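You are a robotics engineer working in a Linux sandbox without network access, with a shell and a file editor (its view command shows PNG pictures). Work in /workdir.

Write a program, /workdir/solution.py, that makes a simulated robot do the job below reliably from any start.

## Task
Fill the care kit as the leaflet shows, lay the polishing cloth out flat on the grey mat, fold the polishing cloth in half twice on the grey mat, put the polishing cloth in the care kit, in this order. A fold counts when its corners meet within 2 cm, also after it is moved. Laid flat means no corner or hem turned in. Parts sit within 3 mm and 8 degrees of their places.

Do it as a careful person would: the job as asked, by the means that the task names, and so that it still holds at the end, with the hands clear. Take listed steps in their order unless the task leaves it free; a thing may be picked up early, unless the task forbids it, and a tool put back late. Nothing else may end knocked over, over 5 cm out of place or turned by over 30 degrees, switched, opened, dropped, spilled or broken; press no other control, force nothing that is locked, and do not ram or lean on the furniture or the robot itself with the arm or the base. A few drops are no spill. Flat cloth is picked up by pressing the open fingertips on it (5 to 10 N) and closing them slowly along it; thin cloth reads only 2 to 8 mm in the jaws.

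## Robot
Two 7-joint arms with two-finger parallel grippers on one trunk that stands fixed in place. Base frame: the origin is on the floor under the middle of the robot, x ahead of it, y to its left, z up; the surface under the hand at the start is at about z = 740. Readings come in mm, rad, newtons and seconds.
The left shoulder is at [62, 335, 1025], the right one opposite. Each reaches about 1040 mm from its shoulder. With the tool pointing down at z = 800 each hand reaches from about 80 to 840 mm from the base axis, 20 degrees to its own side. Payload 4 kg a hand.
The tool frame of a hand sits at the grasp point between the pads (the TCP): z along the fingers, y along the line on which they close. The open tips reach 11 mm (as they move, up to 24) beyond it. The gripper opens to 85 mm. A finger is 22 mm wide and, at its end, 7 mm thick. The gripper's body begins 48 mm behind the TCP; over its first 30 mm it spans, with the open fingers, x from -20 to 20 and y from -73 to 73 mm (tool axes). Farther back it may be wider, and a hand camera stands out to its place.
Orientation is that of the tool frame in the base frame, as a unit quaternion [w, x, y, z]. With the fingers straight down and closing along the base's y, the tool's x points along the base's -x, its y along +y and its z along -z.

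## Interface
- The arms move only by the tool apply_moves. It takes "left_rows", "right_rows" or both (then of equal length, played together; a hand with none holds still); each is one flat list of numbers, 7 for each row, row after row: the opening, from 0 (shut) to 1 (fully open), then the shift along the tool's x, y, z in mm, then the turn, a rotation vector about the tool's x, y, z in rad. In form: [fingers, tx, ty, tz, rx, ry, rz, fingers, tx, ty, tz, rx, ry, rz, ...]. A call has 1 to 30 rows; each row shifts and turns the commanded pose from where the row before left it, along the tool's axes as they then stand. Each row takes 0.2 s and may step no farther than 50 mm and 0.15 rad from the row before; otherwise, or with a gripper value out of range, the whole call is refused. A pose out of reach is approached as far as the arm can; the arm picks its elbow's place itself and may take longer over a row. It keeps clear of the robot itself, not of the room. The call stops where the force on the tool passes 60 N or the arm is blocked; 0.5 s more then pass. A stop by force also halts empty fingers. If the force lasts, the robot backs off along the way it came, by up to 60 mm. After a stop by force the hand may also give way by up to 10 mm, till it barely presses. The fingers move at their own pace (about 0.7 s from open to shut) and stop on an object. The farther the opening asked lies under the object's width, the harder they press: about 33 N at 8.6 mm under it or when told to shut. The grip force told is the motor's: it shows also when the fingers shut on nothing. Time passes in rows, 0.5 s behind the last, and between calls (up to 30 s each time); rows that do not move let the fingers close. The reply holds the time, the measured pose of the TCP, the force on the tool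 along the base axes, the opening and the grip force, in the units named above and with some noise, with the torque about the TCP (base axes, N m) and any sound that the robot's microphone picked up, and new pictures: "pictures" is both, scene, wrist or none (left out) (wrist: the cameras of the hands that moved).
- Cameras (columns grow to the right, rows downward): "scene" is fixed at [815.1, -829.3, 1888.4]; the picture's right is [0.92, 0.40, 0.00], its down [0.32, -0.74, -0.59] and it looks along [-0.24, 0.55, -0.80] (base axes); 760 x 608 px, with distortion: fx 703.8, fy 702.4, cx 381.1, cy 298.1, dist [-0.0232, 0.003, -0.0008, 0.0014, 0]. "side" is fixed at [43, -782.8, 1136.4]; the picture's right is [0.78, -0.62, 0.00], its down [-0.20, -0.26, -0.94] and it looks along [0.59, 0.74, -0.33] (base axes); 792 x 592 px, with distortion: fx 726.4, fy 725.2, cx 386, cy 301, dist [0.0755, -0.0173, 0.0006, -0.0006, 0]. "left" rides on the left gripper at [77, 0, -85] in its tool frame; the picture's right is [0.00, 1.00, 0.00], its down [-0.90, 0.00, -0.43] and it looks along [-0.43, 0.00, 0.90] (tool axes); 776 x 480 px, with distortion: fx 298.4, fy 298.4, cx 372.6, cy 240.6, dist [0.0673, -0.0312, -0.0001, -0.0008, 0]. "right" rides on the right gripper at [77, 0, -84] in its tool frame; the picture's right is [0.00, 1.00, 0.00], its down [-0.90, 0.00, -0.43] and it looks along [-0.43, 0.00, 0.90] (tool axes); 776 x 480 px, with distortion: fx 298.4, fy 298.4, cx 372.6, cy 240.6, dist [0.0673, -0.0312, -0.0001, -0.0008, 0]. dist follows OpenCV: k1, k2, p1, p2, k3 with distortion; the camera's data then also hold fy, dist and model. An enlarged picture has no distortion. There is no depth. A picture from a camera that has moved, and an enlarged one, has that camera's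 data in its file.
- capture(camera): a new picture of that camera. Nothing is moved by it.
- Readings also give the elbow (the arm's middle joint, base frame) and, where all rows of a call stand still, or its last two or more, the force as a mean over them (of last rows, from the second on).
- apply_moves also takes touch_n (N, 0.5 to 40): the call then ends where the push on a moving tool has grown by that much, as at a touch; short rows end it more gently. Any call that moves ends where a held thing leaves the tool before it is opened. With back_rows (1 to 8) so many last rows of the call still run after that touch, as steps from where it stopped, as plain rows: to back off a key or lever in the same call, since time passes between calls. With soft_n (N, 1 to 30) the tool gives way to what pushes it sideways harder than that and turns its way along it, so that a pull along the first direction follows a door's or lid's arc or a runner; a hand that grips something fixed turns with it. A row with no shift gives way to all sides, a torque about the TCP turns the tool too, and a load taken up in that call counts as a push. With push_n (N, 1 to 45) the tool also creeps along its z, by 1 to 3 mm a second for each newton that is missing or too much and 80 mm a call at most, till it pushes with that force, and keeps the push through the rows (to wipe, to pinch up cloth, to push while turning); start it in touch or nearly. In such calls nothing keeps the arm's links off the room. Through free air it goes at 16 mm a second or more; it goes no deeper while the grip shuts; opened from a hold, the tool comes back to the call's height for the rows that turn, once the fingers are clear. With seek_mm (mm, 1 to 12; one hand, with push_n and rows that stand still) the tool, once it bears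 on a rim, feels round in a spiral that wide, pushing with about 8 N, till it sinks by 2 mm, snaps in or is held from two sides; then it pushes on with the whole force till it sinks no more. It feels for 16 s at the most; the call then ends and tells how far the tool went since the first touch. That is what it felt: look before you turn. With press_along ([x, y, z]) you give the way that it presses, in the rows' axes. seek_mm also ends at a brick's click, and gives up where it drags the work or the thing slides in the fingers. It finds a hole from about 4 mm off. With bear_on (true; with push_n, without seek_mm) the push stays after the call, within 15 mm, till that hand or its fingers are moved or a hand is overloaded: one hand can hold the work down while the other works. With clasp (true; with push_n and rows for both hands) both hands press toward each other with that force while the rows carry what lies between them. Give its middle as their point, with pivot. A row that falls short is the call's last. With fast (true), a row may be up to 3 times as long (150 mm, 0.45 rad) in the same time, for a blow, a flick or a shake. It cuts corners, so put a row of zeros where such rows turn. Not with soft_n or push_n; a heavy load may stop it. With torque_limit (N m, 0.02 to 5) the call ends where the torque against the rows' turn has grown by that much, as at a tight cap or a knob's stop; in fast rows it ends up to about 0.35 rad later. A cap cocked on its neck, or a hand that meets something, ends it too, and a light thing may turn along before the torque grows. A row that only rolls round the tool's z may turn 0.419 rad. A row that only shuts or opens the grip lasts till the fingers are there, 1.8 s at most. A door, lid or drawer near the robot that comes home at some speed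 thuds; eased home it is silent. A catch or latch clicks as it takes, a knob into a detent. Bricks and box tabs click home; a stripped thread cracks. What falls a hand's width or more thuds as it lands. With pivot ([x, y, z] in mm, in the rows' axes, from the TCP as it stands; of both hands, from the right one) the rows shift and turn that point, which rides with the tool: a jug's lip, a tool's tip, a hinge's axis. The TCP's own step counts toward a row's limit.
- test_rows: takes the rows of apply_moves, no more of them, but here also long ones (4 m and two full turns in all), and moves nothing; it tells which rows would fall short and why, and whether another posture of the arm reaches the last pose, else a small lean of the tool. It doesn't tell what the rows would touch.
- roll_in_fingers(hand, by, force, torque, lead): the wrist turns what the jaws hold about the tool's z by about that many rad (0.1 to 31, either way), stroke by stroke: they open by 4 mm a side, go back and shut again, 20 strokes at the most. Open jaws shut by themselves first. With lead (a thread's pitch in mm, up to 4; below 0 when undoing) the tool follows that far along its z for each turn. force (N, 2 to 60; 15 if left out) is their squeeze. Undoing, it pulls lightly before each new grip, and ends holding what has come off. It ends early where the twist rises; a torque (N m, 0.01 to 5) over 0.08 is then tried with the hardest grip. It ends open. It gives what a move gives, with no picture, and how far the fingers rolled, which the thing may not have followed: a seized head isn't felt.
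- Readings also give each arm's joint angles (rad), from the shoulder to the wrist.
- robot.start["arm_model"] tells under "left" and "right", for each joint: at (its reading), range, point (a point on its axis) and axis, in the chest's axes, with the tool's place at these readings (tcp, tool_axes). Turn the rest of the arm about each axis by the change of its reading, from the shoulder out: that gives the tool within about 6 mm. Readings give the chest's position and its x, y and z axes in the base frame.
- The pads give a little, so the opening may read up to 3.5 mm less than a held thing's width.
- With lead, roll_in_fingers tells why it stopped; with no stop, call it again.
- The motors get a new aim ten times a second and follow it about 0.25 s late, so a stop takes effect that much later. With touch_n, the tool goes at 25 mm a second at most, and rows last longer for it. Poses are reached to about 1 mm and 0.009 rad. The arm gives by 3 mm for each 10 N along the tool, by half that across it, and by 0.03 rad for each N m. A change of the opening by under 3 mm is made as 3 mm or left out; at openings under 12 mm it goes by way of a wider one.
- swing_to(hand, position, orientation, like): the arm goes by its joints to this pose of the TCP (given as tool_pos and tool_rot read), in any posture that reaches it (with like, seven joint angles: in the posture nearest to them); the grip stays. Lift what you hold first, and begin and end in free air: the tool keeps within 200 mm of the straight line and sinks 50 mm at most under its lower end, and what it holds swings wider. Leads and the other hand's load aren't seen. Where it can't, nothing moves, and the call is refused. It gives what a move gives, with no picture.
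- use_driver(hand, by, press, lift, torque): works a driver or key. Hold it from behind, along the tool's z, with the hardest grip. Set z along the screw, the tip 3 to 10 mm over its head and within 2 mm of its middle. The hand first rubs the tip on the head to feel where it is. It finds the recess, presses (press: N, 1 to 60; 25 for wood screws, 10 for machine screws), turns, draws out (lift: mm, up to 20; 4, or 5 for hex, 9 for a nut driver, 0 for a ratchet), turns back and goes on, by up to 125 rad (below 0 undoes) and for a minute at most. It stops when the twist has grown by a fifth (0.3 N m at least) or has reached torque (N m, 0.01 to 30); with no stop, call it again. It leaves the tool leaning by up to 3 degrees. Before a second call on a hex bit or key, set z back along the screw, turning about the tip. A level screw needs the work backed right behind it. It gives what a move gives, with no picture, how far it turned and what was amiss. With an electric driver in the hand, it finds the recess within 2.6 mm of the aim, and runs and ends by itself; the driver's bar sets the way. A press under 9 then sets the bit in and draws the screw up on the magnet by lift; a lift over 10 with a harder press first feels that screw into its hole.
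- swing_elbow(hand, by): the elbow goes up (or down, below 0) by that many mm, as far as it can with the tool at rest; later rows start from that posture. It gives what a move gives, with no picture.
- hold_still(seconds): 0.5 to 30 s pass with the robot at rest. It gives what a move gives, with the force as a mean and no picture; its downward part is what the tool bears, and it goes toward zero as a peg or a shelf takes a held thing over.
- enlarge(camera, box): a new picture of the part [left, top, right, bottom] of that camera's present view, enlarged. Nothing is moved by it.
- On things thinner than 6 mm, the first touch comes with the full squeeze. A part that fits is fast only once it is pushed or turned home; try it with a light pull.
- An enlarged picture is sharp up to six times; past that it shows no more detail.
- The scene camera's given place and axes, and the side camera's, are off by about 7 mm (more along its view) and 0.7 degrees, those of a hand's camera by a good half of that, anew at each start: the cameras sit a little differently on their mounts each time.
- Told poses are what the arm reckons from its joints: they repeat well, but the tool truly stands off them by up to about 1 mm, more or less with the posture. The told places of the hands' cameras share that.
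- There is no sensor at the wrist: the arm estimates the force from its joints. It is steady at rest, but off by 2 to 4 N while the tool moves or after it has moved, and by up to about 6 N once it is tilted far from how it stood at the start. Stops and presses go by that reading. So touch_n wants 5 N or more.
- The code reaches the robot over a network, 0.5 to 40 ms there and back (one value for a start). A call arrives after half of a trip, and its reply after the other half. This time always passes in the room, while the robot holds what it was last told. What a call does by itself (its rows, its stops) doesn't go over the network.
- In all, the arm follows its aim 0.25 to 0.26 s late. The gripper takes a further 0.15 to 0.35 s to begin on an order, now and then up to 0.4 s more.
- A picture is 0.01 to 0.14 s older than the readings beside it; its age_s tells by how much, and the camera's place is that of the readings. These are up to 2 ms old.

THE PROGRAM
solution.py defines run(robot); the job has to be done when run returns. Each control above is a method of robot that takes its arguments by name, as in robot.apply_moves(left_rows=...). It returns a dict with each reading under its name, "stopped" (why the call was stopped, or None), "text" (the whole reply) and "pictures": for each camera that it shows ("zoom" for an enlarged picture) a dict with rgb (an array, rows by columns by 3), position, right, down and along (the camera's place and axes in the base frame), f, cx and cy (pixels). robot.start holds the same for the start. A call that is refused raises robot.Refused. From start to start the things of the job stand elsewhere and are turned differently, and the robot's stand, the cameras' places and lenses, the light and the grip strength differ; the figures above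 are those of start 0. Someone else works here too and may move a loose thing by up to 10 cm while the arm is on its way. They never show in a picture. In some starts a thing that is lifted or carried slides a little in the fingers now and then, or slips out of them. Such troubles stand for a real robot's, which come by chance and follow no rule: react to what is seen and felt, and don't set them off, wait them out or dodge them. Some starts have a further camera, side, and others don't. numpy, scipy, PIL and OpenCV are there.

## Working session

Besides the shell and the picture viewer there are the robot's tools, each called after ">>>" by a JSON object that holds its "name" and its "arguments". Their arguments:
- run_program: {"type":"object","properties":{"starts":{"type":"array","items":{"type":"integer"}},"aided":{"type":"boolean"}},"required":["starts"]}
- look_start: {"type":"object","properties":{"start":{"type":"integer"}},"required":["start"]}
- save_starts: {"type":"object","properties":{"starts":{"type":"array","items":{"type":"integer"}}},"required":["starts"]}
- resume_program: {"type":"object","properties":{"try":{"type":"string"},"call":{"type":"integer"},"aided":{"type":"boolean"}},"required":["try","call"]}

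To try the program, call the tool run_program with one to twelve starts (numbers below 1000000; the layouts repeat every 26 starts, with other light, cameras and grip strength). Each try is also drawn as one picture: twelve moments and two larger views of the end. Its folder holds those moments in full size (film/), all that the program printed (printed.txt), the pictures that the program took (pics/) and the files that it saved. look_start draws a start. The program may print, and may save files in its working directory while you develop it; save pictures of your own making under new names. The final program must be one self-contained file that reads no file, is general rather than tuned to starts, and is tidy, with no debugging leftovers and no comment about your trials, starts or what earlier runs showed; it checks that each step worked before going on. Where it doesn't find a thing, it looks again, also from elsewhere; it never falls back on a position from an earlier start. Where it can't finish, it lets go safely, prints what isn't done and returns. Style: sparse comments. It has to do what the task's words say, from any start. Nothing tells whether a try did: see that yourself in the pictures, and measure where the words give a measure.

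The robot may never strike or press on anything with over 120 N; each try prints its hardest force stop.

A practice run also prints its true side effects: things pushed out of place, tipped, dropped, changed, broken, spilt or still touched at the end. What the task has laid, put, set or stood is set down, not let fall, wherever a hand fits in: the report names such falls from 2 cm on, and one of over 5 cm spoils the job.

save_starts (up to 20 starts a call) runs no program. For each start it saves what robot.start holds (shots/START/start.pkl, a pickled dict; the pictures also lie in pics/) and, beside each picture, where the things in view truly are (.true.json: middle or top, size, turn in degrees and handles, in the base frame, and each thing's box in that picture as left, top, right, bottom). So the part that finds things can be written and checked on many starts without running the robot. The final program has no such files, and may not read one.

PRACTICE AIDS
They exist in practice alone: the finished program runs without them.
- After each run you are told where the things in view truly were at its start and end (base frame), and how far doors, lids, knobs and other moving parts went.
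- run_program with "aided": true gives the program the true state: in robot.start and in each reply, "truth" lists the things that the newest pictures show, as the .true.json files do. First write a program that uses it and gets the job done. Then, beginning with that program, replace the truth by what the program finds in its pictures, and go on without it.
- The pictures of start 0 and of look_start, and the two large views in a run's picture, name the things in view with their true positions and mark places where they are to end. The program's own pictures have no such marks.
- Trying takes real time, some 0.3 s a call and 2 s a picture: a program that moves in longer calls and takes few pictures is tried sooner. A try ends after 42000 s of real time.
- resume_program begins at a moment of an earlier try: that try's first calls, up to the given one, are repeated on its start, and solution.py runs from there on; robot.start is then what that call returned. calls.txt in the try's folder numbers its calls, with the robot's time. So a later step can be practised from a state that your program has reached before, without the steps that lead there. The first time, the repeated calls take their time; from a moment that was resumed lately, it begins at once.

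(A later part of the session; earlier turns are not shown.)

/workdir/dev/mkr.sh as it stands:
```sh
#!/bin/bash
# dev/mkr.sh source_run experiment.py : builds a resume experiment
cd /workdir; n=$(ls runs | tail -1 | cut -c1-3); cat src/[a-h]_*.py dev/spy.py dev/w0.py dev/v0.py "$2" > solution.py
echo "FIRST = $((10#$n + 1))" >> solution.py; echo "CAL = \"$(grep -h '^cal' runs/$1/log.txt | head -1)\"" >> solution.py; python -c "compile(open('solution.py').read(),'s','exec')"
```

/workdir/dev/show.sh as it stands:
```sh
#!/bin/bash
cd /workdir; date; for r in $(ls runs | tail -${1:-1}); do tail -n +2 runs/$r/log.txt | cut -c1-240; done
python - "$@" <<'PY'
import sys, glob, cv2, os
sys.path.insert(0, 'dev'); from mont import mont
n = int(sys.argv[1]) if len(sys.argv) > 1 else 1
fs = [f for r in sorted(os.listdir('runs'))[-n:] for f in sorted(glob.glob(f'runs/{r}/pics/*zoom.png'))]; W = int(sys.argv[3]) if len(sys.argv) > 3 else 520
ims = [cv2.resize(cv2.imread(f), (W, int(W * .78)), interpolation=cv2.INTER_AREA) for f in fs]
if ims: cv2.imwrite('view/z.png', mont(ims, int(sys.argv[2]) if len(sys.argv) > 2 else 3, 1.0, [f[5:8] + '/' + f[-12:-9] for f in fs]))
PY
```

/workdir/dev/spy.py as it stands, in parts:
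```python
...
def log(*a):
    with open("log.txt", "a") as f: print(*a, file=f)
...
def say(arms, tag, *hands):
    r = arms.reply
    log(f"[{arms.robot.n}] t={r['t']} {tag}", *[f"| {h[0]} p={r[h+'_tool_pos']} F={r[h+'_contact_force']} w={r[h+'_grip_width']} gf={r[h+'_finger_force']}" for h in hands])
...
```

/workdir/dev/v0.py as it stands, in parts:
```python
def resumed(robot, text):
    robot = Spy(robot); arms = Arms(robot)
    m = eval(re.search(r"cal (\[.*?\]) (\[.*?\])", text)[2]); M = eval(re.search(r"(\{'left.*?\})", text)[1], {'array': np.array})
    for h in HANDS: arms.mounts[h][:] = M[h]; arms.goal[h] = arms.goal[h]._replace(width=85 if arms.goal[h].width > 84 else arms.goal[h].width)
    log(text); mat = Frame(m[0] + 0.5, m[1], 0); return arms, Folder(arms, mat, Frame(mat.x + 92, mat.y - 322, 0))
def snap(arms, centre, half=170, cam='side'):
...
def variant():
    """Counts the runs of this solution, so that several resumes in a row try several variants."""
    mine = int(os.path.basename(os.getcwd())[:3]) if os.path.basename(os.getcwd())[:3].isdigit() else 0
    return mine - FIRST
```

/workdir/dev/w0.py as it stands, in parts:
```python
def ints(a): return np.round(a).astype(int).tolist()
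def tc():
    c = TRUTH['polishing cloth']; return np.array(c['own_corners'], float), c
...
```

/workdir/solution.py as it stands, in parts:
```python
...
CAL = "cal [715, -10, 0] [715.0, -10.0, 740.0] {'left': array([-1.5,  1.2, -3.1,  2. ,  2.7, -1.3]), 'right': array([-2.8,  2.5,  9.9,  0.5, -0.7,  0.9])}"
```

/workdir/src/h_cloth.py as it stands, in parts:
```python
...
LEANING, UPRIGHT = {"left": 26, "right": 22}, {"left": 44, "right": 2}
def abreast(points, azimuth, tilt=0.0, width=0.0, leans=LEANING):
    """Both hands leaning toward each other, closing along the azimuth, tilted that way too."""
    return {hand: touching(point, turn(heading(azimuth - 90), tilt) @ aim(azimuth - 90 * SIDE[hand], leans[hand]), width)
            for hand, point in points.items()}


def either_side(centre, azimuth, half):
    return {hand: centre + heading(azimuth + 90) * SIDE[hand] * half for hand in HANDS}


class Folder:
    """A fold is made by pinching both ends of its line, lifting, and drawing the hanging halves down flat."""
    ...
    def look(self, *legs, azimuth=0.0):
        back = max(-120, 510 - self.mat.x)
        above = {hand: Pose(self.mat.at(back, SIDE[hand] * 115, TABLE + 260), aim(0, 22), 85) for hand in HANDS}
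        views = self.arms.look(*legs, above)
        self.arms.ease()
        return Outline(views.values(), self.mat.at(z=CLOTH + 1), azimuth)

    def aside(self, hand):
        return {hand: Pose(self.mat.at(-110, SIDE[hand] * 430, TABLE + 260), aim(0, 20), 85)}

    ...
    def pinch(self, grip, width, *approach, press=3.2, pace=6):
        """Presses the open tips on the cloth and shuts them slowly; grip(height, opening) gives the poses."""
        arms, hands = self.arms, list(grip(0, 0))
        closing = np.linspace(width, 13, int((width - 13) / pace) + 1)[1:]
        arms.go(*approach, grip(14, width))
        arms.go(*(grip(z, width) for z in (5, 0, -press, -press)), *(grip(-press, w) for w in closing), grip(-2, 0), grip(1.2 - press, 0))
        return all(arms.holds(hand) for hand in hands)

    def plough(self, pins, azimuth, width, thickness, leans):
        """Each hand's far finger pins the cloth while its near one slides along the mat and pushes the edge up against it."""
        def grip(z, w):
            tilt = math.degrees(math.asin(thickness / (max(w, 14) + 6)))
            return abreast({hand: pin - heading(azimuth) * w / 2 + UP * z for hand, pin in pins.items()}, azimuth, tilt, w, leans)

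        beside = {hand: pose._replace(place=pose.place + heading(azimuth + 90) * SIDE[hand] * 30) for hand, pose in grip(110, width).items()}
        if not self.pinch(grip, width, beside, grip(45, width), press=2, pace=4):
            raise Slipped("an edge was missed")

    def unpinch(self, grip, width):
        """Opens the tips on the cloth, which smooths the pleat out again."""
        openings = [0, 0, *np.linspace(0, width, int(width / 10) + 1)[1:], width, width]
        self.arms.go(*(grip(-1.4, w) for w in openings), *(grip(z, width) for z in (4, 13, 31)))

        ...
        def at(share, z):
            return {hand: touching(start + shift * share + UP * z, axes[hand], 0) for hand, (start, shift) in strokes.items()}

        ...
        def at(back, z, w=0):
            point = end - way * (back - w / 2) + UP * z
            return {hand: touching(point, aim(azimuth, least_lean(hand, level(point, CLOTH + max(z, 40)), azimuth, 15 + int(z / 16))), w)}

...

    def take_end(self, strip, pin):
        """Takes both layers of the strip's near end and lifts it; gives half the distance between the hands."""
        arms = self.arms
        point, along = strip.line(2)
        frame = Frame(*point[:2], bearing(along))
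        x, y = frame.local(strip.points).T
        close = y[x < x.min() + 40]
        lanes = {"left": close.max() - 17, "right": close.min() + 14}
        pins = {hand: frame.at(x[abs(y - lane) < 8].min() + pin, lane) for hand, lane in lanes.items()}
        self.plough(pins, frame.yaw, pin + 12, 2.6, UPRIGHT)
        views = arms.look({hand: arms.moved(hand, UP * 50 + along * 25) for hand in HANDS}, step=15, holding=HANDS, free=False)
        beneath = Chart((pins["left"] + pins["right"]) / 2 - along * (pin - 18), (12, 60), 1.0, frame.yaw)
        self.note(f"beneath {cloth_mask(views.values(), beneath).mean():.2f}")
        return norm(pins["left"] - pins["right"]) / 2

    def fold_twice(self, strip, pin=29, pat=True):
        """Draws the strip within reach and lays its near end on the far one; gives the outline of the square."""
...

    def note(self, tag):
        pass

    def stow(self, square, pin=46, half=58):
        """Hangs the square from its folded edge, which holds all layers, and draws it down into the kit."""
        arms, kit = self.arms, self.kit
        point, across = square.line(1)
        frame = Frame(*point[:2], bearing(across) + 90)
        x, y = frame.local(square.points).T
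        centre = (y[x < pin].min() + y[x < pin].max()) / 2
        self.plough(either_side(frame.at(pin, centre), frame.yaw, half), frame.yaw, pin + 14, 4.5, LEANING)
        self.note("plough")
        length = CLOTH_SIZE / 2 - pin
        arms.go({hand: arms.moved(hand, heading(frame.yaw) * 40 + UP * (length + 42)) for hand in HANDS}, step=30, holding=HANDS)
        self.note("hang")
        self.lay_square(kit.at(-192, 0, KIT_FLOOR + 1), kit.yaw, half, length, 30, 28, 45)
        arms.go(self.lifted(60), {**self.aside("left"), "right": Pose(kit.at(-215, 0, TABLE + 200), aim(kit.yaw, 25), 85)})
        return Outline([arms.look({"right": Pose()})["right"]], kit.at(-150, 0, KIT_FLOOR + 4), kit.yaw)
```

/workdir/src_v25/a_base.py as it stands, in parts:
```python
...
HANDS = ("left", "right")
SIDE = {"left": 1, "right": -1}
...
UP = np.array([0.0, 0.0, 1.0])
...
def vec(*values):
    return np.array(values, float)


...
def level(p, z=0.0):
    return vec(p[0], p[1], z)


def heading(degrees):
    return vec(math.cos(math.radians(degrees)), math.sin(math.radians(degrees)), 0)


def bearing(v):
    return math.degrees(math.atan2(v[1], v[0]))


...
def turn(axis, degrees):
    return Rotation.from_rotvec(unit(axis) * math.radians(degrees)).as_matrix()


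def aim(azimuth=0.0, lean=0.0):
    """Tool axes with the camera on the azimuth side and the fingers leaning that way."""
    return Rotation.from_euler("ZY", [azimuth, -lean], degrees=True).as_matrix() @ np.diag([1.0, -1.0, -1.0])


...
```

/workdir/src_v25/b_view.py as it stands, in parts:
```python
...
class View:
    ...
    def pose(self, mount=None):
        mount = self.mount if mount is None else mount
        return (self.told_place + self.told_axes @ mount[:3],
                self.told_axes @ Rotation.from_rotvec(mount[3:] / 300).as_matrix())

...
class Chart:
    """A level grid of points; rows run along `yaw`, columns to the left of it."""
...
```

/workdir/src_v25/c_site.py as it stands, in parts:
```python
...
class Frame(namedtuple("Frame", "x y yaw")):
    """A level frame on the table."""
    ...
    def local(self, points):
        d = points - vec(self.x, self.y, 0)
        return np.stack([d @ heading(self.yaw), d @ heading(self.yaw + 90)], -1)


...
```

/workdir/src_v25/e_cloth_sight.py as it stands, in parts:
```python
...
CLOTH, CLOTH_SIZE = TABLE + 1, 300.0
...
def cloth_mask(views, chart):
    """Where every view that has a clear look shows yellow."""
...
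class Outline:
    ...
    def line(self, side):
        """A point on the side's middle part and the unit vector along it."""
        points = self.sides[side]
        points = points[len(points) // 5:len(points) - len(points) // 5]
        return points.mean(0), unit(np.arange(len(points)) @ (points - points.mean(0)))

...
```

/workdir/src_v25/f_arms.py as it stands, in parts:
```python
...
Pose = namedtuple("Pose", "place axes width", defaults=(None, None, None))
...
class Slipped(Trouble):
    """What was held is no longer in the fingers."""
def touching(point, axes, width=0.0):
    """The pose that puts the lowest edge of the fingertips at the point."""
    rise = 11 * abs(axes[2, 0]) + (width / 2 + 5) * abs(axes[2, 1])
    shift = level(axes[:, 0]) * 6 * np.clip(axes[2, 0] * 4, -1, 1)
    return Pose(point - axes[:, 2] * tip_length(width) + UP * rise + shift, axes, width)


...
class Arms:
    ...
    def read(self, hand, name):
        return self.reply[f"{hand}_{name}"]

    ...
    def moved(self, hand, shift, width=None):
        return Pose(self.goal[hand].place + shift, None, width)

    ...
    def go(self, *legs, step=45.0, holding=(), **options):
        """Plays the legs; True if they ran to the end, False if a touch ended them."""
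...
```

View /workdir/view/z.png

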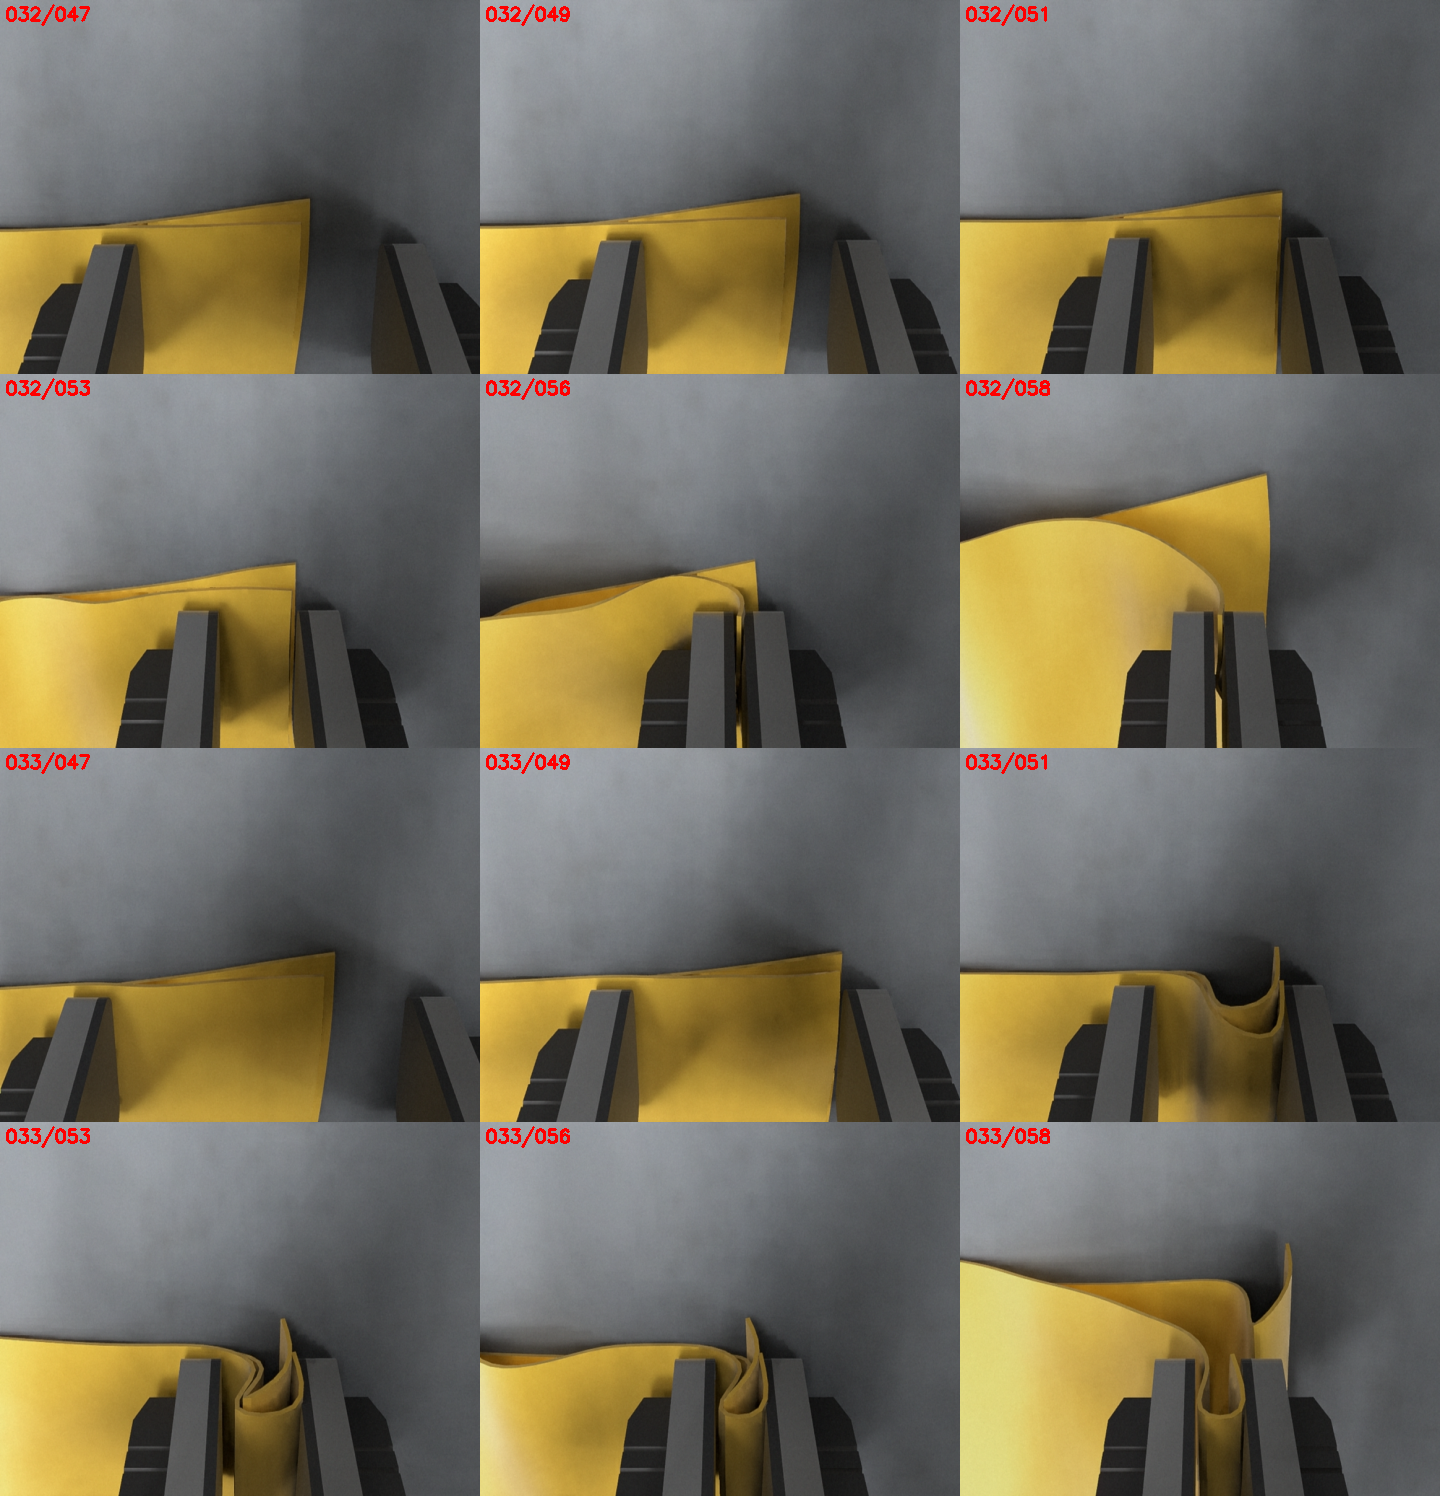

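```bash
cd /workdir; cat > dev/e3.py <<'EOF'
def zoom(arms, hand="right"):
    arms.robot.enlarge(camera=hand, box=[300, 205, 446, 319])
def run(robot):
    arms, f = resumed(robot, CAL); log(os.getcwd(), variant()); mat = f.mat
    pin, thick, press, skew = [(46, 2.0, 3, 0), (25, 1.8, 3, 0), (38, 2.0, 3, 45), (28, 1.8, 3, 45)][variant() % 4]
    strip = f.look(azimuth=20)
    point, along = strip.line(2); F = Frame(*point[:2], bearing(along))
    x, y = F.local(strip.points).T; lane = y[x < x.min() + 40].min() + 14
    P = F.at(x[abs(y - lane) < 8].min() + pin, lane); W = pin + 12
    if skew: along = heading(F.yaw + skew); P = F.at(x[abs(y - lane) < 8].min(), lane - 13) + along * pin
    def grip(z, w):
        tilt = math.degrees(math.asin(thick / (max(w, 14) + 6)))
        return {"right": touching(P - along * w / 2 + UP * z, turn(heading(F.yaw + skew - 90), tilt) @ aim(F.yaw + skew - 90, 0), w)}
    ws = np.linspace(W, 13, int((W - 13) / 4) + 1)[1:]
    arms.go(f.aside("left"), grip(110, W), grip(14, W)); arms.go(grip(5, W), grip(0, W), grip(-press, W), grip(-press, W), *(grip(-press, w) for w in ws)); say(arms, 'w', 'right'); zoom(arms)
    arms.go(grip(-2, 0), grip(-2, 0)); say(arms, 'shut', 'right'); zoom(arms)
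    arms.go({"right": Pose(width=12.5)}, {"right": Pose(width=0)}); say(arms, 'again', 'right'); zoom(arms)
    arms.go({"right": arms.moved("right", UP * 25)}, step=12, pictures="wrist"); say(arms, 'up', 'right'); zoom(arms); log(ints(tc()[0]))
EOF
dev/mkr.sh 024_start157 dev/e3.py
```

```text
(no output)
```

>>> {"name": "resume_program", "arguments": {"try": "024_start157", "call": 27, "aided": true}}

```text
start 157: the program ran to its end; ended at 122 s after 10 calls; force stops 0; side effects: ck cloth is still touched; picture: runs/034_start157/film.png
truly, at the start (base frame, mm): link tube middle [663.0, 289.0, 769.0], turned 45.0 degrees; cleaner bottle middle [741.0, 306.0, 776.0], turned 0.0 degrees; polish tin middle [769.0, 427.0, 754.0], turned 79.0 degrees; black loupe middle [667.0, 229.0, 757.0], turned 131.0 degrees; polishing cloth middle [710.0, -27.0, 748.0], its own corners [[600.0, 24.0, 741.0], [531.0, -37.0, 748.0], [783.0, -134.0, 741.0], [853.0, 94.0, 741.0]], 44% lying open; grey mat top [715.0, -10.0, 740.0], turned -90.0 degrees; care kit top [657.0, -332.0, 745.0], turned -90.0 degrees
truly, at the end (base frame, mm): link tube middle [663.0, 289.0, 769.0], turned 45.0 degrees; cleaner bottle middle [741.0, 306.0, 776.0], turned 0.0 degrees; polish tin middle [769.0, 427.0, 754.0], turned 79.0 degrees; black loupe middle [667.0, 229.0, 757.0], turned 131.0 degrees; polishing cloth middle [683.0, 9.0, 745.0], its own corners [[607.0, -98.0, 763.0], [605.0, -95.0, 765.0], [843.0, -3.0, 744.0], [842.0, -5.0, 741.0]], 48% lying open; grey mat top [715.0, -10.0, 740.0], turned -90.0 degrees; care kit top [657.0, -332.0, 745.0], turned -90.0 degrees; care kit middle [695.0, -332.0, 753.0], turned -90.0 degrees; care kit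 leaflet middle [1020.0, -83.0, 873.0], turned -90.0 degrees
```

>>> {"name": "resume_program", "arguments": {"try": "024_start157", "call": 27, "aided": true}}

```text
start 157: the program ran to its end; ended at 126 s after 10 calls; force stops 0; side effects: ck cloth is still touched; picture: runs/035_start157/film.png
truly, at the start (base frame, mm): link tube middle [663.0, 289.0, 769.0], turned 45.0 degrees; cleaner bottle middle [741.0, 306.0, 776.0], turned 0.0 degrees; polish tin middle [769.0, 427.0, 754.0], turned 79.0 degrees; black loupe middle [667.0, 229.0, 757.0], turned 131.0 degrees; polishing cloth middle [710.0, -27.0, 748.0], its own corners [[600.0, 24.0, 741.0], [531.0, -37.0, 748.0], [783.0, -134.0, 741.0], [853.0, 94.0, 741.0]], 44% lying open; grey mat top [715.0, -10.0, 740.0], turned -90.0 degrees; care kit top [657.0, -332.0, 745.0], turned -90.0 degrees
truly, at the end (base frame, mm): link tube middle [663.0, 289.0, 769.0], turned 45.0 degrees; cleaner bottle middle [741.0, 306.0, 776.0], turned 0.0 degrees; polish tin middle [769.0, 427.0, 754.0], turned 79.0 degrees; black loupe middle [667.0, 229.0, 757.0], turned 131.0 degrees; polishing cloth middle [682.0, 12.0, 744.0], its own corners [[585.0, -104.0, 762.0], [584.0, -100.0, 766.0], [843.0, -3.0, 744.0], [841.0, -5.0, 741.0]], 50% lying open; grey mat top [715.0, -10.0, 740.0], turned -90.0 degrees; care kit top [657.0, -332.0, 745.0], turned -90.0 degrees; care kit middle [695.0, -332.0, 753.0], turned -90.0 degrees; care kit leaflet middle [1020.0, -83.0, 873.0], turned -90.0 degrees
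```

>>> {"name": "resume_program", "arguments": {"try": "024_start157", "call": 27, "aided": true}}

```text
start 157: the program ran to its end; ended at 121 s after 10 calls; force stops 0; side effects: ck cloth is still touched; picture: runs/036_start157/film.png
truly, at the start (base frame, mm): link tube middle [663.0, 289.0, 769.0], turned 45.0 degrees; cleaner bottle middle [741.0, 306.0, 776.0], turned 0.0 degrees; polish tin middle [769.0, 427.0, 754.0], turned 79.0 degrees; black loupe middle [667.0, 229.0, 757.0], turned 131.0 degrees; polishing cloth middle [710.0, -27.0, 748.0], its own corners [[600.0, 24.0, 741.0], [531.0, -37.0, 748.0], [783.0, -134.0, 741.0], [853.0, 94.0, 741.0]], 44% lying open; grey mat top [715.0, -10.0, 740.0], turned -90.0 degrees; care kit top [657.0, -332.0, 745.0], turned -90.0 degrees
truly, at the end (base frame, mm): link tube middle [663.0, 289.0, 769.0], turned 45.0 degrees; cleaner bottle middle [741.0, 306.0, 776.0], turned 0.0 degrees; polish tin middle [769.0, 427.0, 754.0], turned 79.0 degrees; black loupe middle [667.0, 229.0, 757.0], turned 131.0 degrees; polishing cloth middle [682.0, 13.0, 744.0], its own corners [[578.0, -73.0, 768.0], [581.0, -74.0, 768.0], [844.0, -2.0, 743.0], [842.0, -5.0, 741.0]], 50% lying open; grey mat top [715.0, -10.0, 740.0], turned -90.0 degrees; care kit top [657.0, -332.0, 745.0], turned -90.0 degrees; care kit middle [695.0, -332.0, 753.0], turned -90.0 degrees; care kit leaflet middle [1020.0, -83.0, 873.0], turned -90.0 degrees
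```

>>> {"name": "resume_program", "arguments": {"try": "024_start157", "call": 27, "aided": true}}

```text
start 157: the program ran to its end; ended at 121 s after 10 calls; force stops 0; side effects: ck cloth is still touched; picture: runs/037_start157/film.png
truly, at the start (base frame, mm): link tube middle [663.0, 289.0, 769.0], turned 45.0 degrees; cleaner bottle middle [741.0, 306.0, 776.0], turned 0.0 degrees; polish tin middle [769.0, 427.0, 754.0], turned 79.0 degrees; black loupe middle [667.0, 229.0, 757.0], turned 131.0 degrees; polishing cloth middle [710.0, -27.0, 748.0], its own corners [[600.0, 24.0, 741.0], [531.0, -37.0, 748.0], [783.0, -134.0, 741.0], [853.0, 94.0, 741.0]], 44% lying open; grey mat top [715.0, -10.0, 740.0], turned -90.0 degrees; care kit top [657.0, -332.0, 745.0], turned -90.0 degrees
truly, at the end (base frame, mm): link tube middle [663.0, 289.0, 769.0], turned 45.0 degrees; cleaner bottle middle [741.0, 306.0, 776.0], turned 0.0 degrees; polish tin middle [769.0, 427.0, 754.0], turned 79.0 degrees; black loupe middle [667.0, 229.0, 757.0], turned 131.0 degrees; polishing cloth middle [680.0, 11.0, 744.0], its own corners [[575.0, -83.0, 766.0], [573.0, -83.0, 776.0], [842.0, -3.0, 744.0], [840.0, -5.0, 741.0]], 50% lying open; grey mat top [715.0, -10.0, 740.0], turned -90.0 degrees; care kit top [657.0, -332.0, 745.0], turned -90.0 degrees; care kit middle [695.0, -332.0, 753.0], turned -90.0 degrees; care kit leaflet middle [1020.0, -83.0, 873.0], turned -90.0 degrees
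```

```bash
cd /workdir; dev/show.sh 4 4 370 | grep -v see | sed 's/p=.*F=/F=/'
```

```text
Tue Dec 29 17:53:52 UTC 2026
/workdir/runs/034_start157 0
[3] t=117.2 w | r F=[-3.7, -2.5, 5.3] w=12.0 gf=0.7
[5] t=118.6 shut | r F=[-4.0, -0.5, 9.5] w=4.0 gf=24.0
[7] t=120.8 again | r F=[-0.3, 0.0, 0.9] w=3.2 gf=25.9
[9] t=121.9 up | r F=[2.0, -1.5, -2.1] w=3.2 gf=25.9
[[607, -98, 763], [605, -95, 765], [843, -3, 744], [842, -5, 741]]
/workdir/runs/035_start157 1
[3] t=116.1 w | r F=[-4.4, -2.6, 6.6] w=11.5 gf=0.3
[5] t=117.6 shut | r F=[-2.5, -2.6, 6.2] w=5.1 gf=9.7
[7] t=124.6 again | r F=[-0.9, -2.8, 0.3] w=4.0 gf=4.2
[9] t=125.7 up | r F=[0.0, -1.7, -2.3] w=3.5 gf=3.2
[[585, -104, 762], [584, -100, 766], [843, -3, 744], [841, -5, 741]]
/workdir/runs/036_start157 2
[3] t=115.7 w | r F=[-3.0, -5.8, 5.9] w=12.8 gf=1.5
[5] t=117.1 shut | r F=[-1.5, -2.7, 5.1] w=2.9 gf=3.1
[7] t=119.5 again | r F=[-0.5, -3.2, 1.7] w=1.9 gf=25.7
[9] t=120.6 up | r F=[-1.3, -0.1, -0.5] w=1.9 gf=25.8
[[578, -73, 768], [581, -74, 768], [844, -2, 743], [842, -5, 741]]
/workdir/runs/037_start157 3
[3] t=115.1 w | r F=[-4.1, -5.7, 7.1] w=12.0 gf=1.3
[5] t=116.5 shut | r F=[-1.2, -2.5, 6.4] w=4.0 gf=2.5
[7] t=119.8 again | r F=[0.5, -0.3, -0.4] w=1.9 gf=26.0
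[9] t=121.0 up | r F=[-0.3, -0.1, -0.7] w=1.9 gf=26.6
[[575, -83, 766], [573, -83, 776], [842, -3, 744], [840, -5, 741]]
```

View /workdir/view/z.png

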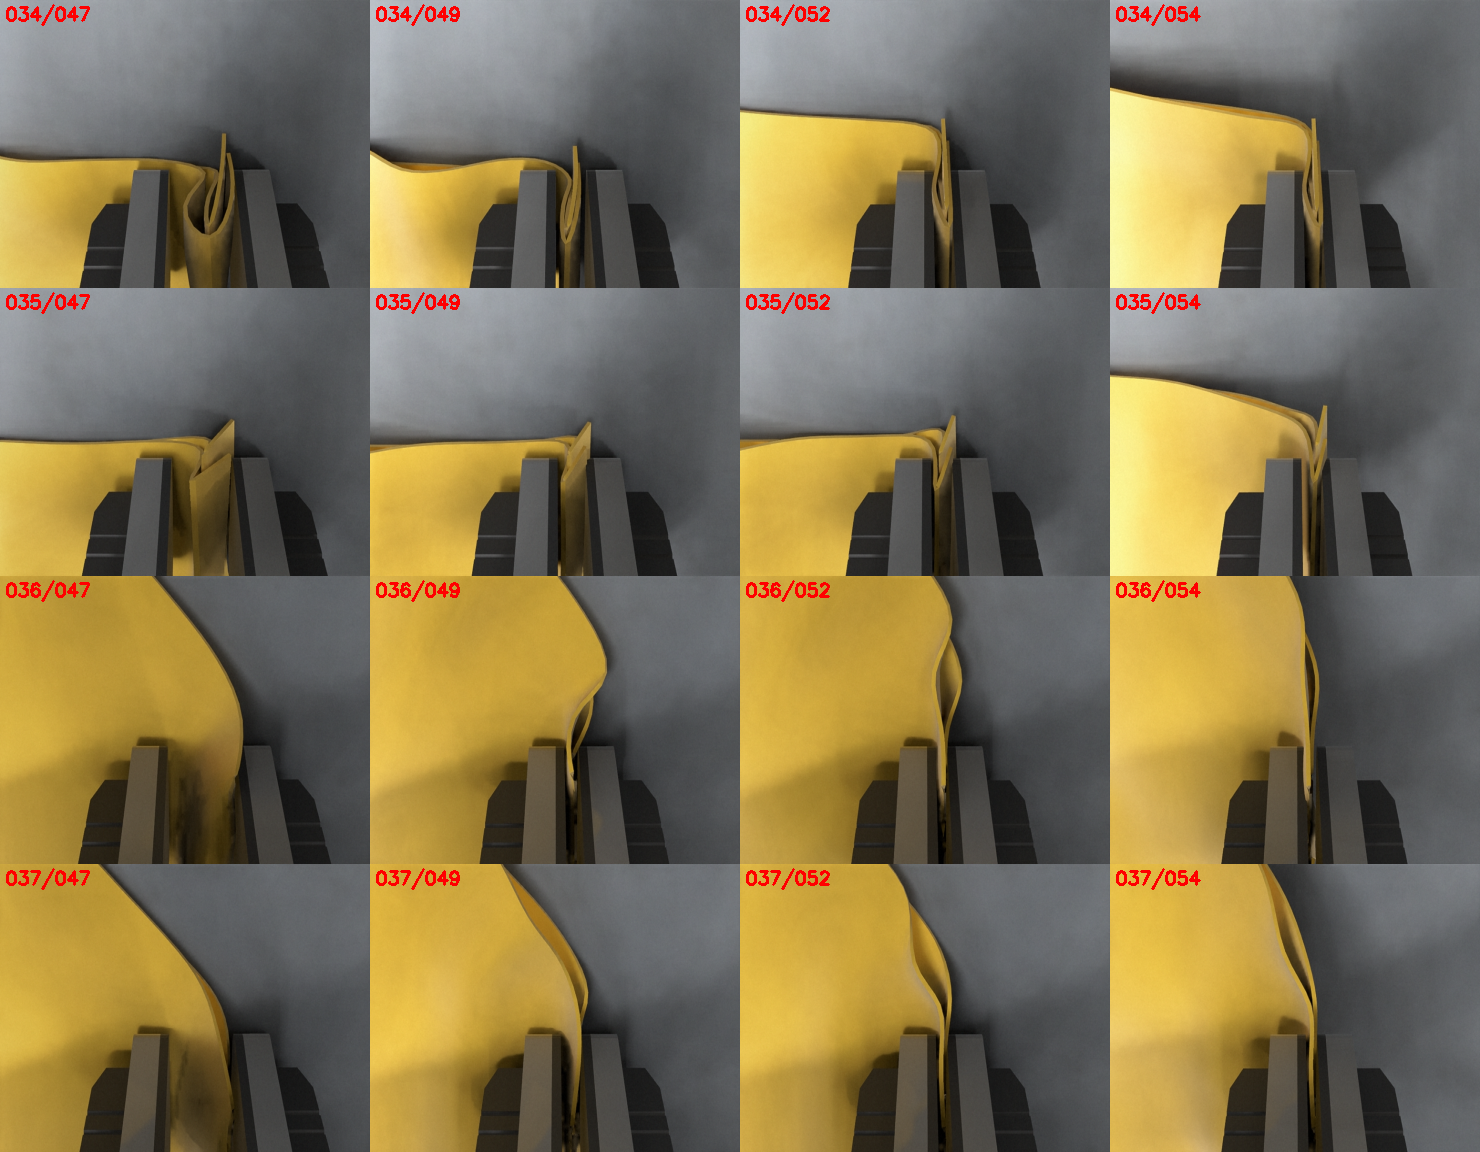

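```bash
cd /workdir; python - <<'EOF'
s=open('src/h_cloth.py').read()
a=s.index("    def take_end(self"); b=s.index("    def note(self")
s=s[:a]+'''    def fold_twice(self, strip, deep=(34, 46), lane=14, skew=0, iron=0.5):
        """Draws the strip within reach and lays its near end on the far one; gives the outline of the square."""
        arms, mat = self.arms, self.mat
        point, along = strip.line(2)
        frame = Frame(*point[:2], bearing(along))
        x, y = frame.local(strip.points).T
        close = y[x < x.min() + 40]
        deep = dict(zip(HANDS, deep))
        lanes = {"left": close.max() - 17, "right": close.min() + lane}
        pins = {hand: frame.at(x[abs(y - lanes[hand]) < 8].min() + deep[hand], lanes[hand]) for hand in HANDS}
        widths = {"left": deep["left"] + 12, "right": deep["right"] / heading(skew)[0] + 12}
        self.plough(pins, {"left": frame.yaw, "right": frame.yaw + skew}, widths, 2.0, UPRIGHT)
        views = arms.look({hand: arms.moved(hand, UP * 50 + along * 15) for hand in HANDS}, step=15, holding=HANDS, free=False)
        beneath = Chart(frame.at(x[y < close.min() + 60].min() + 26, close.min() + 45), (10, 35), 1.0, frame.yaw)
        self.note(f"beneath {cloth_mask(views.values(), beneath).mean():.2f}")

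        end = Frame(min(680, mat.x + 60), np.clip(20, mat.y - 60, mat.y + 60) - 75, 0)
        lanes = {hand: lanes[hand] - close.min() for hand in HANDS}

        def at(x, z, share, width=0, ahead=0):
            """Both hands with the end's right corner due at x."""
            poses = {}
            for hand in HANDS:
                azimuth = end.yaw - skew * share * (hand == "right")
                point = end.at(x - deep[hand] * share, lanes[hand], CLOTH + z) + heading(azimuth) * ahead
                poses.update(abreast({hand: point}, azimuth, 0, width, UPRIGHT))
            return poses

        views = arms.look(at(-255, 75, -0.4), at(-205, 100, -0.2), at(-150, 112, 0), step=20, holding=HANDS, free=False)
        chart = Chart(end.at(0, 75, CLOTH + 1), (110, 150), 1.0)
        points = chart.points[cloth_mask(views.values(), chart) > 0]
        tips = [points[np.argmax(points @ heading(SIDE[hand] * 45))] for hand in HANDS]
        end = Frame(*tips[1][:2], bearing(tips[0] - tips[1]) - 90)
        x, y = end.local(points).T
        end = Frame(*end.at(x[y < 30].max(), y[x > -30].min())[:2], end.yaw)
        self.note(f"tail {np.round(end)}")
        arms.go(at(-65, 60, 0.6), at(-12, 20, 1), {**at(3, 7, 1), "step": 8}, step=20, holding=HANDS)
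        arms.go(*(at(3, 7, 1, w, w / 4) for w in (14, 28, 42, 56, 56, 56)))
        self.note("open")
        if iron:
            arms.go(at(3, 4 - iron, 1, 56, 14), {**at(3, 4 - iron, 1, 56, 88), "step": 10}, at(3, 12, 1, 56, 88))
        else:
            arms.go(at(3, 16, 1, 56, 14))
        return self.look({hand: arms.moved(hand, UP * 30) for hand in HANDS}, {hand: arms.moved(hand, vec(0, SIDE[hand] * 40, 90)) for hand in HANDS}, azimuth=end.yaw)

'''+s[b:]
a=s.index("    def plough(self"); b=s.index("    def unpinch(self")
s=s[:a]+'''    def plough(self, pins, azimuths, widths, thickness, leans):
        """Each hand's far finger pins the cloth while its near one slides along the mat and pushes the edge up against it."""
        most = max(widths.values())

        def grip(z, w):
            poses = {}
            for hand, pin in pins.items():
                own = min(w, widths[hand])
                tilt = math.degrees(math.asin(thickness / (max(own, 14) + 6)))
                poses.update(abreast({hand: pin - heading(azimuths[hand]) * own / 2 + UP * z}, azimuths[hand], tilt, own, leans))
            return poses

        beside = {hand: pose._replace(place=pose.place + heading(azimuths["left"] + 90) * SIDE[hand] * 30) for hand, pose in grip(110, most).items()}
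        if not self.pinch(grip, most, beside, grip(45, most), press=3, pace=4):
            raise Slipped("an edge was missed")

'''+s[b:]
s=s.replace("grip(-2, 0), grip(1.2 - press, 0))","grip(-2, 0), grip(-2, 0))")
s=s.replace("self.plough(either_side(frame.at(pin, centre), frame.yaw, half), frame.yaw, pin + 14, 4.5, LEANING)","self.plough(either_side(frame.at(pin, centre), frame.yaw, half), dict.fromkeys(HANDS, frame.yaw), dict.fromkeys(HANDS, pin + 14), 4.2, LEANING)")
open('src/h_cloth.py','w').write(s)
EOF
cat > dev/e2.py <<'EOF'
def note(self, tag):
    self.arms.go({h: Pose() for h in HANDS}, pictures='wrist') if tag in ('open', 'plough', 'hang') else 0
    log('   ', tag, widths(self.arms), ints(tc()[0]))
Folder.note = note
def run(robot):
    arms, f = resumed(robot, CAL); log(os.getcwd(), variant()); mat = f.mat
    v1, v2 = [(dict(deep=(34, 46)), dict(pin=46)), (dict(deep=(30, 26), lane=26, skew=45), dict(pin=36))][variant() % 2]
    sq = f.fold_twice(f.look(azimuth=20), **v1); log(ints(tc()[0])); snap(arms, level(sq.centre, CLOTH + 20), 110)
    sq = f.stow(sq, **v2); log(ints(tc()[0])); snap(arms, level(sq.centre, CLOTH + 20), 130)
EOF
dev/mkr.sh 024_start157 dev/e2.py
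```

```text
(no output)
```

>>> {"name": "resume_program", "arguments": {"try": "024_start157", "call": 27, "aided": true}}

```text
start 157: the program ran to its end; ended at 164 s after 23 calls; force stops 0; side effects: none; picture: runs/038_start157/film.png
truly, at the start (base frame, mm): link tube middle [663.0, 289.0, 769.0], turned 45.0 degrees; cleaner bottle middle [741.0, 306.0, 776.0], turned 0.0 degrees; polish tin middle [769.0, 427.0, 754.0], turned 79.0 degrees; black loupe middle [667.0, 229.0, 757.0], turned 131.0 degrees; polishing cloth middle [710.0, -27.0, 748.0], its own corners [[600.0, 24.0, 741.0], [531.0, -37.0, 748.0], [783.0, -134.0, 741.0], [853.0, 94.0, 741.0]], 44% lying open; grey mat top [715.0, -10.0, 740.0], turned -90.0 degrees; care kit top [657.0, -332.0, 745.0], turned -90.0 degrees
truly, at the end (base frame, mm): link tube middle [663.0, 289.0, 769.0], turned 45.0 degrees; cleaner bottle middle [741.0, 306.0, 776.0], turned 0.0 degrees; polish tin middle [769.0, 427.0, 754.0], turned 79.0 degrees; black loupe middle [667.0, 229.0, 757.0], turned 131.0 degrees; polishing cloth middle [649.0, -333.0, 750.0], its own corners [[730.0, -407.0, 759.0], [733.0, -404.0, 746.0], [706.0, -406.0, 749.0], [702.0, -405.0, 746.0]], 25% lying open; grey mat top [715.0, -10.0, 740.0], turned -90.0 degrees; care kit top [657.0, -332.0, 745.0], turned -90.0 degrees; care kit middle [695.0, -332.0, 753.0], turned -90.0 degrees; steel clamp nut middle [578.0, -694.0, 755.0], turned -90.0 degrees; tool rest middle [645.0, -716.0, 765.0], turned -90.0 degrees; clamp board middle [612.0, -716.0, 753.0], turned -90.0 degrees; steel clamp nut middle [578.0, -738.0, 755.0], turned -90.0 degrees; brass bearing cap middle [718.0, -720.0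, 752.0], turned -90.0 degrees
```

>>> {"name": "resume_program", "arguments": {"try": "024_start157", "call": 27, "aided": true}}

```text
start 157: the program ran to its end; ended at 170 s after 24 calls; force stops 0; side effects: none; picture: runs/039_start157/film.png
truly, at the start (base frame, mm): link tube middle [663.0, 289.0, 769.0], turned 45.0 degrees; cleaner bottle middle [741.0, 306.0, 776.0], turned 0.0 degrees; polish tin middle [769.0, 427.0, 754.0], turned 79.0 degrees; black loupe middle [667.0, 229.0, 757.0], turned 131.0 degrees; polishing cloth middle [710.0, -27.0, 748.0], its own corners [[600.0, 24.0, 741.0], [531.0, -37.0, 748.0], [783.0, -134.0, 741.0], [853.0, 94.0, 741.0]], 44% lying open; grey mat top [715.0, -10.0, 740.0], turned -90.0 degrees; care kit top [657.0, -332.0, 745.0], turned -90.0 degrees
truly, at the end (base frame, mm): link tube middle [663.0, 289.0, 769.0], turned 45.0 degrees; cleaner bottle middle [741.0, 306.0, 776.0], turned 0.0 degrees; polish tin middle [769.0, 427.0, 754.0], turned 79.0 degrees; black loupe middle [667.0, 229.0, 757.0], turned 131.0 degrees; polishing cloth middle [663.0, -328.0, 749.0], its own corners [[745.0, -398.0, 758.0], [742.0, -395.0, 752.0], [733.0, -397.0, 747.0], [731.0, -395.0, 746.0]], 25% lying open; grey mat top [715.0, -10.0, 740.0], turned -90.0 degrees; care kit top [657.0, -332.0, 745.0], turned -90.0 degrees; care kit middle [695.0, -332.0, 753.0], turned -90.0 degrees; steel clamp nut middle [578.0, -694.0, 755.0], turned -90.0 degrees; tool rest middle [645.0, -716.0, 765.0], turned -90.0 degrees; clamp board middle [612.0, -716.0, 753.0], turned -90.0 degrees; steel clamp nut middle [578.0, -738.0, 755.0], turned -90.0 degrees; brass bearing cap middle [718.0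, -720.0, 752.0], turned -90.0 degrees
```

```bash
cd /workdir; dev/show.sh 2 2 600
```

```text
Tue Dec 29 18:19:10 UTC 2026
/workdir/runs/038_start157 0
  [1] see A=0.488 L=[300, 149, 298, 144] tips=[85, 100, 96, 95] T [[563, -110], [563, -107], [844, -2], [842, -5]] open=0.51 top=752 max=301
[1] t=108.4 fold_twice
   pinch 58.0 l=3.5/4 r=6.1/6
    beneath 0.00 l=3.2/4 r=3.2/26 [[620, -91, 788], [619, -88, 790], [842, -3, 744], [841, -5, 741]]
    tail [680. -52.  -2.] l=3.2/4 r=3.2/26 [[530, -57, 853], [529, -53, 855], [682, -48, 744], [680, -49, 741]]
    open l=56.0/0 r=56.0/0 [[653, -53, 762], [663, -50, 765], [683, -48, 745], [681, -49, 741]]
  [10] see A=0.259 L=[154, 147, 150, 147] tips=[108, 93, 99, 112] T [[706, -54], [711, -54], [684, -49], [681, -49]] open=0.27 top=759 max=30
[[706, -54, 759], [711, -54, 741], [684, -49, 743], [681, -49, 741]]
[12] t=135.3 stow
   pinch 60 l=7.7/11 r=4.0/27
    plough l=7.7/12 r=4.0/26 [[711, -58, 756], [717, -52, 742], [689, -49, 743], [686, -50, 741]]
    hang l=7.7/11 r=4.0/26 [[645, -61, 774], [636, -56, 769], [633, -50, 794], [628, -50, 797]]
  [22] see A=0.248 L=[141, 155, 143, 154] tips=[98, 76, 95, 110] T [[730, -407], [733, -404], [706, -406], [702, -405]] open=0.25 top=769 max=31
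[[730, -407, 759], [733, -404, 746], [706, -406, 749], [702, -405, 746]]
/workdir/runs/039_start157 1
  [1] see A=0.488 L=[300, 149, 298, 144] tips=[85, 99, 96, 95] T [[563, -110], [563, -107], [844, -2], [842, -5]] open=0.51 top=752 max=301
[1] t=108.4 fold_twice
   pinch 48.76955262170047 l=3.5/5 r=1.9/26
    beneath 0.00 l=2.9/4 r=1.9/26 [[592, -69, 793], [593, -70, 794], [841, 1, 744], [838, -2, 741]]
    tail [682. -51.  -3.] l=2.9/3 r=1.9/26 [[530, -25, 857], [530, -26, 858], [684, -46, 743], [681, -48, 741]]
    open l=56.8/0 r=56.0/0 [[672, -28, 756], [670, -30, 754], [685, -47, 746], [681, -49, 741]]
   swing l True 8.6s [ 1.2  0.7  1.2  1.5  2.5 -1.  -3.1] [ 0.   0.6 -0.7  1.5  0.7  1.  -1. ]
  [11] see A=0.246 L=[134, 148, 146, 140] tips=[107, 112, 122, 114] T [[713, -46], [707, -50], [689, -49], [683, -49]] open=0.26 top=762 max=30
[[713, -46, 750], [707, -50, 749], [689, -49, 743], [683, -49, 741]]
[13] t=143.9 stow
   pinch 50 l=6.1/11 r=8.3/13
    plough l=6.1/11 r=8.3/13 [[721, -48, 751], [720, -45, 747], [701, -46, 742], [696, -47, 741]]
    hang l=3.2/26 r=8.0/12 [[659, -29, 769], [654, -21, 770], [636, -16, 774], [617, -12, 776]]
  [23] see A=0.249 L=[132, 155, 149, 154] tips=[106, 87, 109, 108] T [[745, -398], [742, -395], [733, -397], [731, -395]] open=0.25 top=771 max=14
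[[745, -398, 758], [742, -395, 752], [733, -397, 747], [731, -395, 746]]
```

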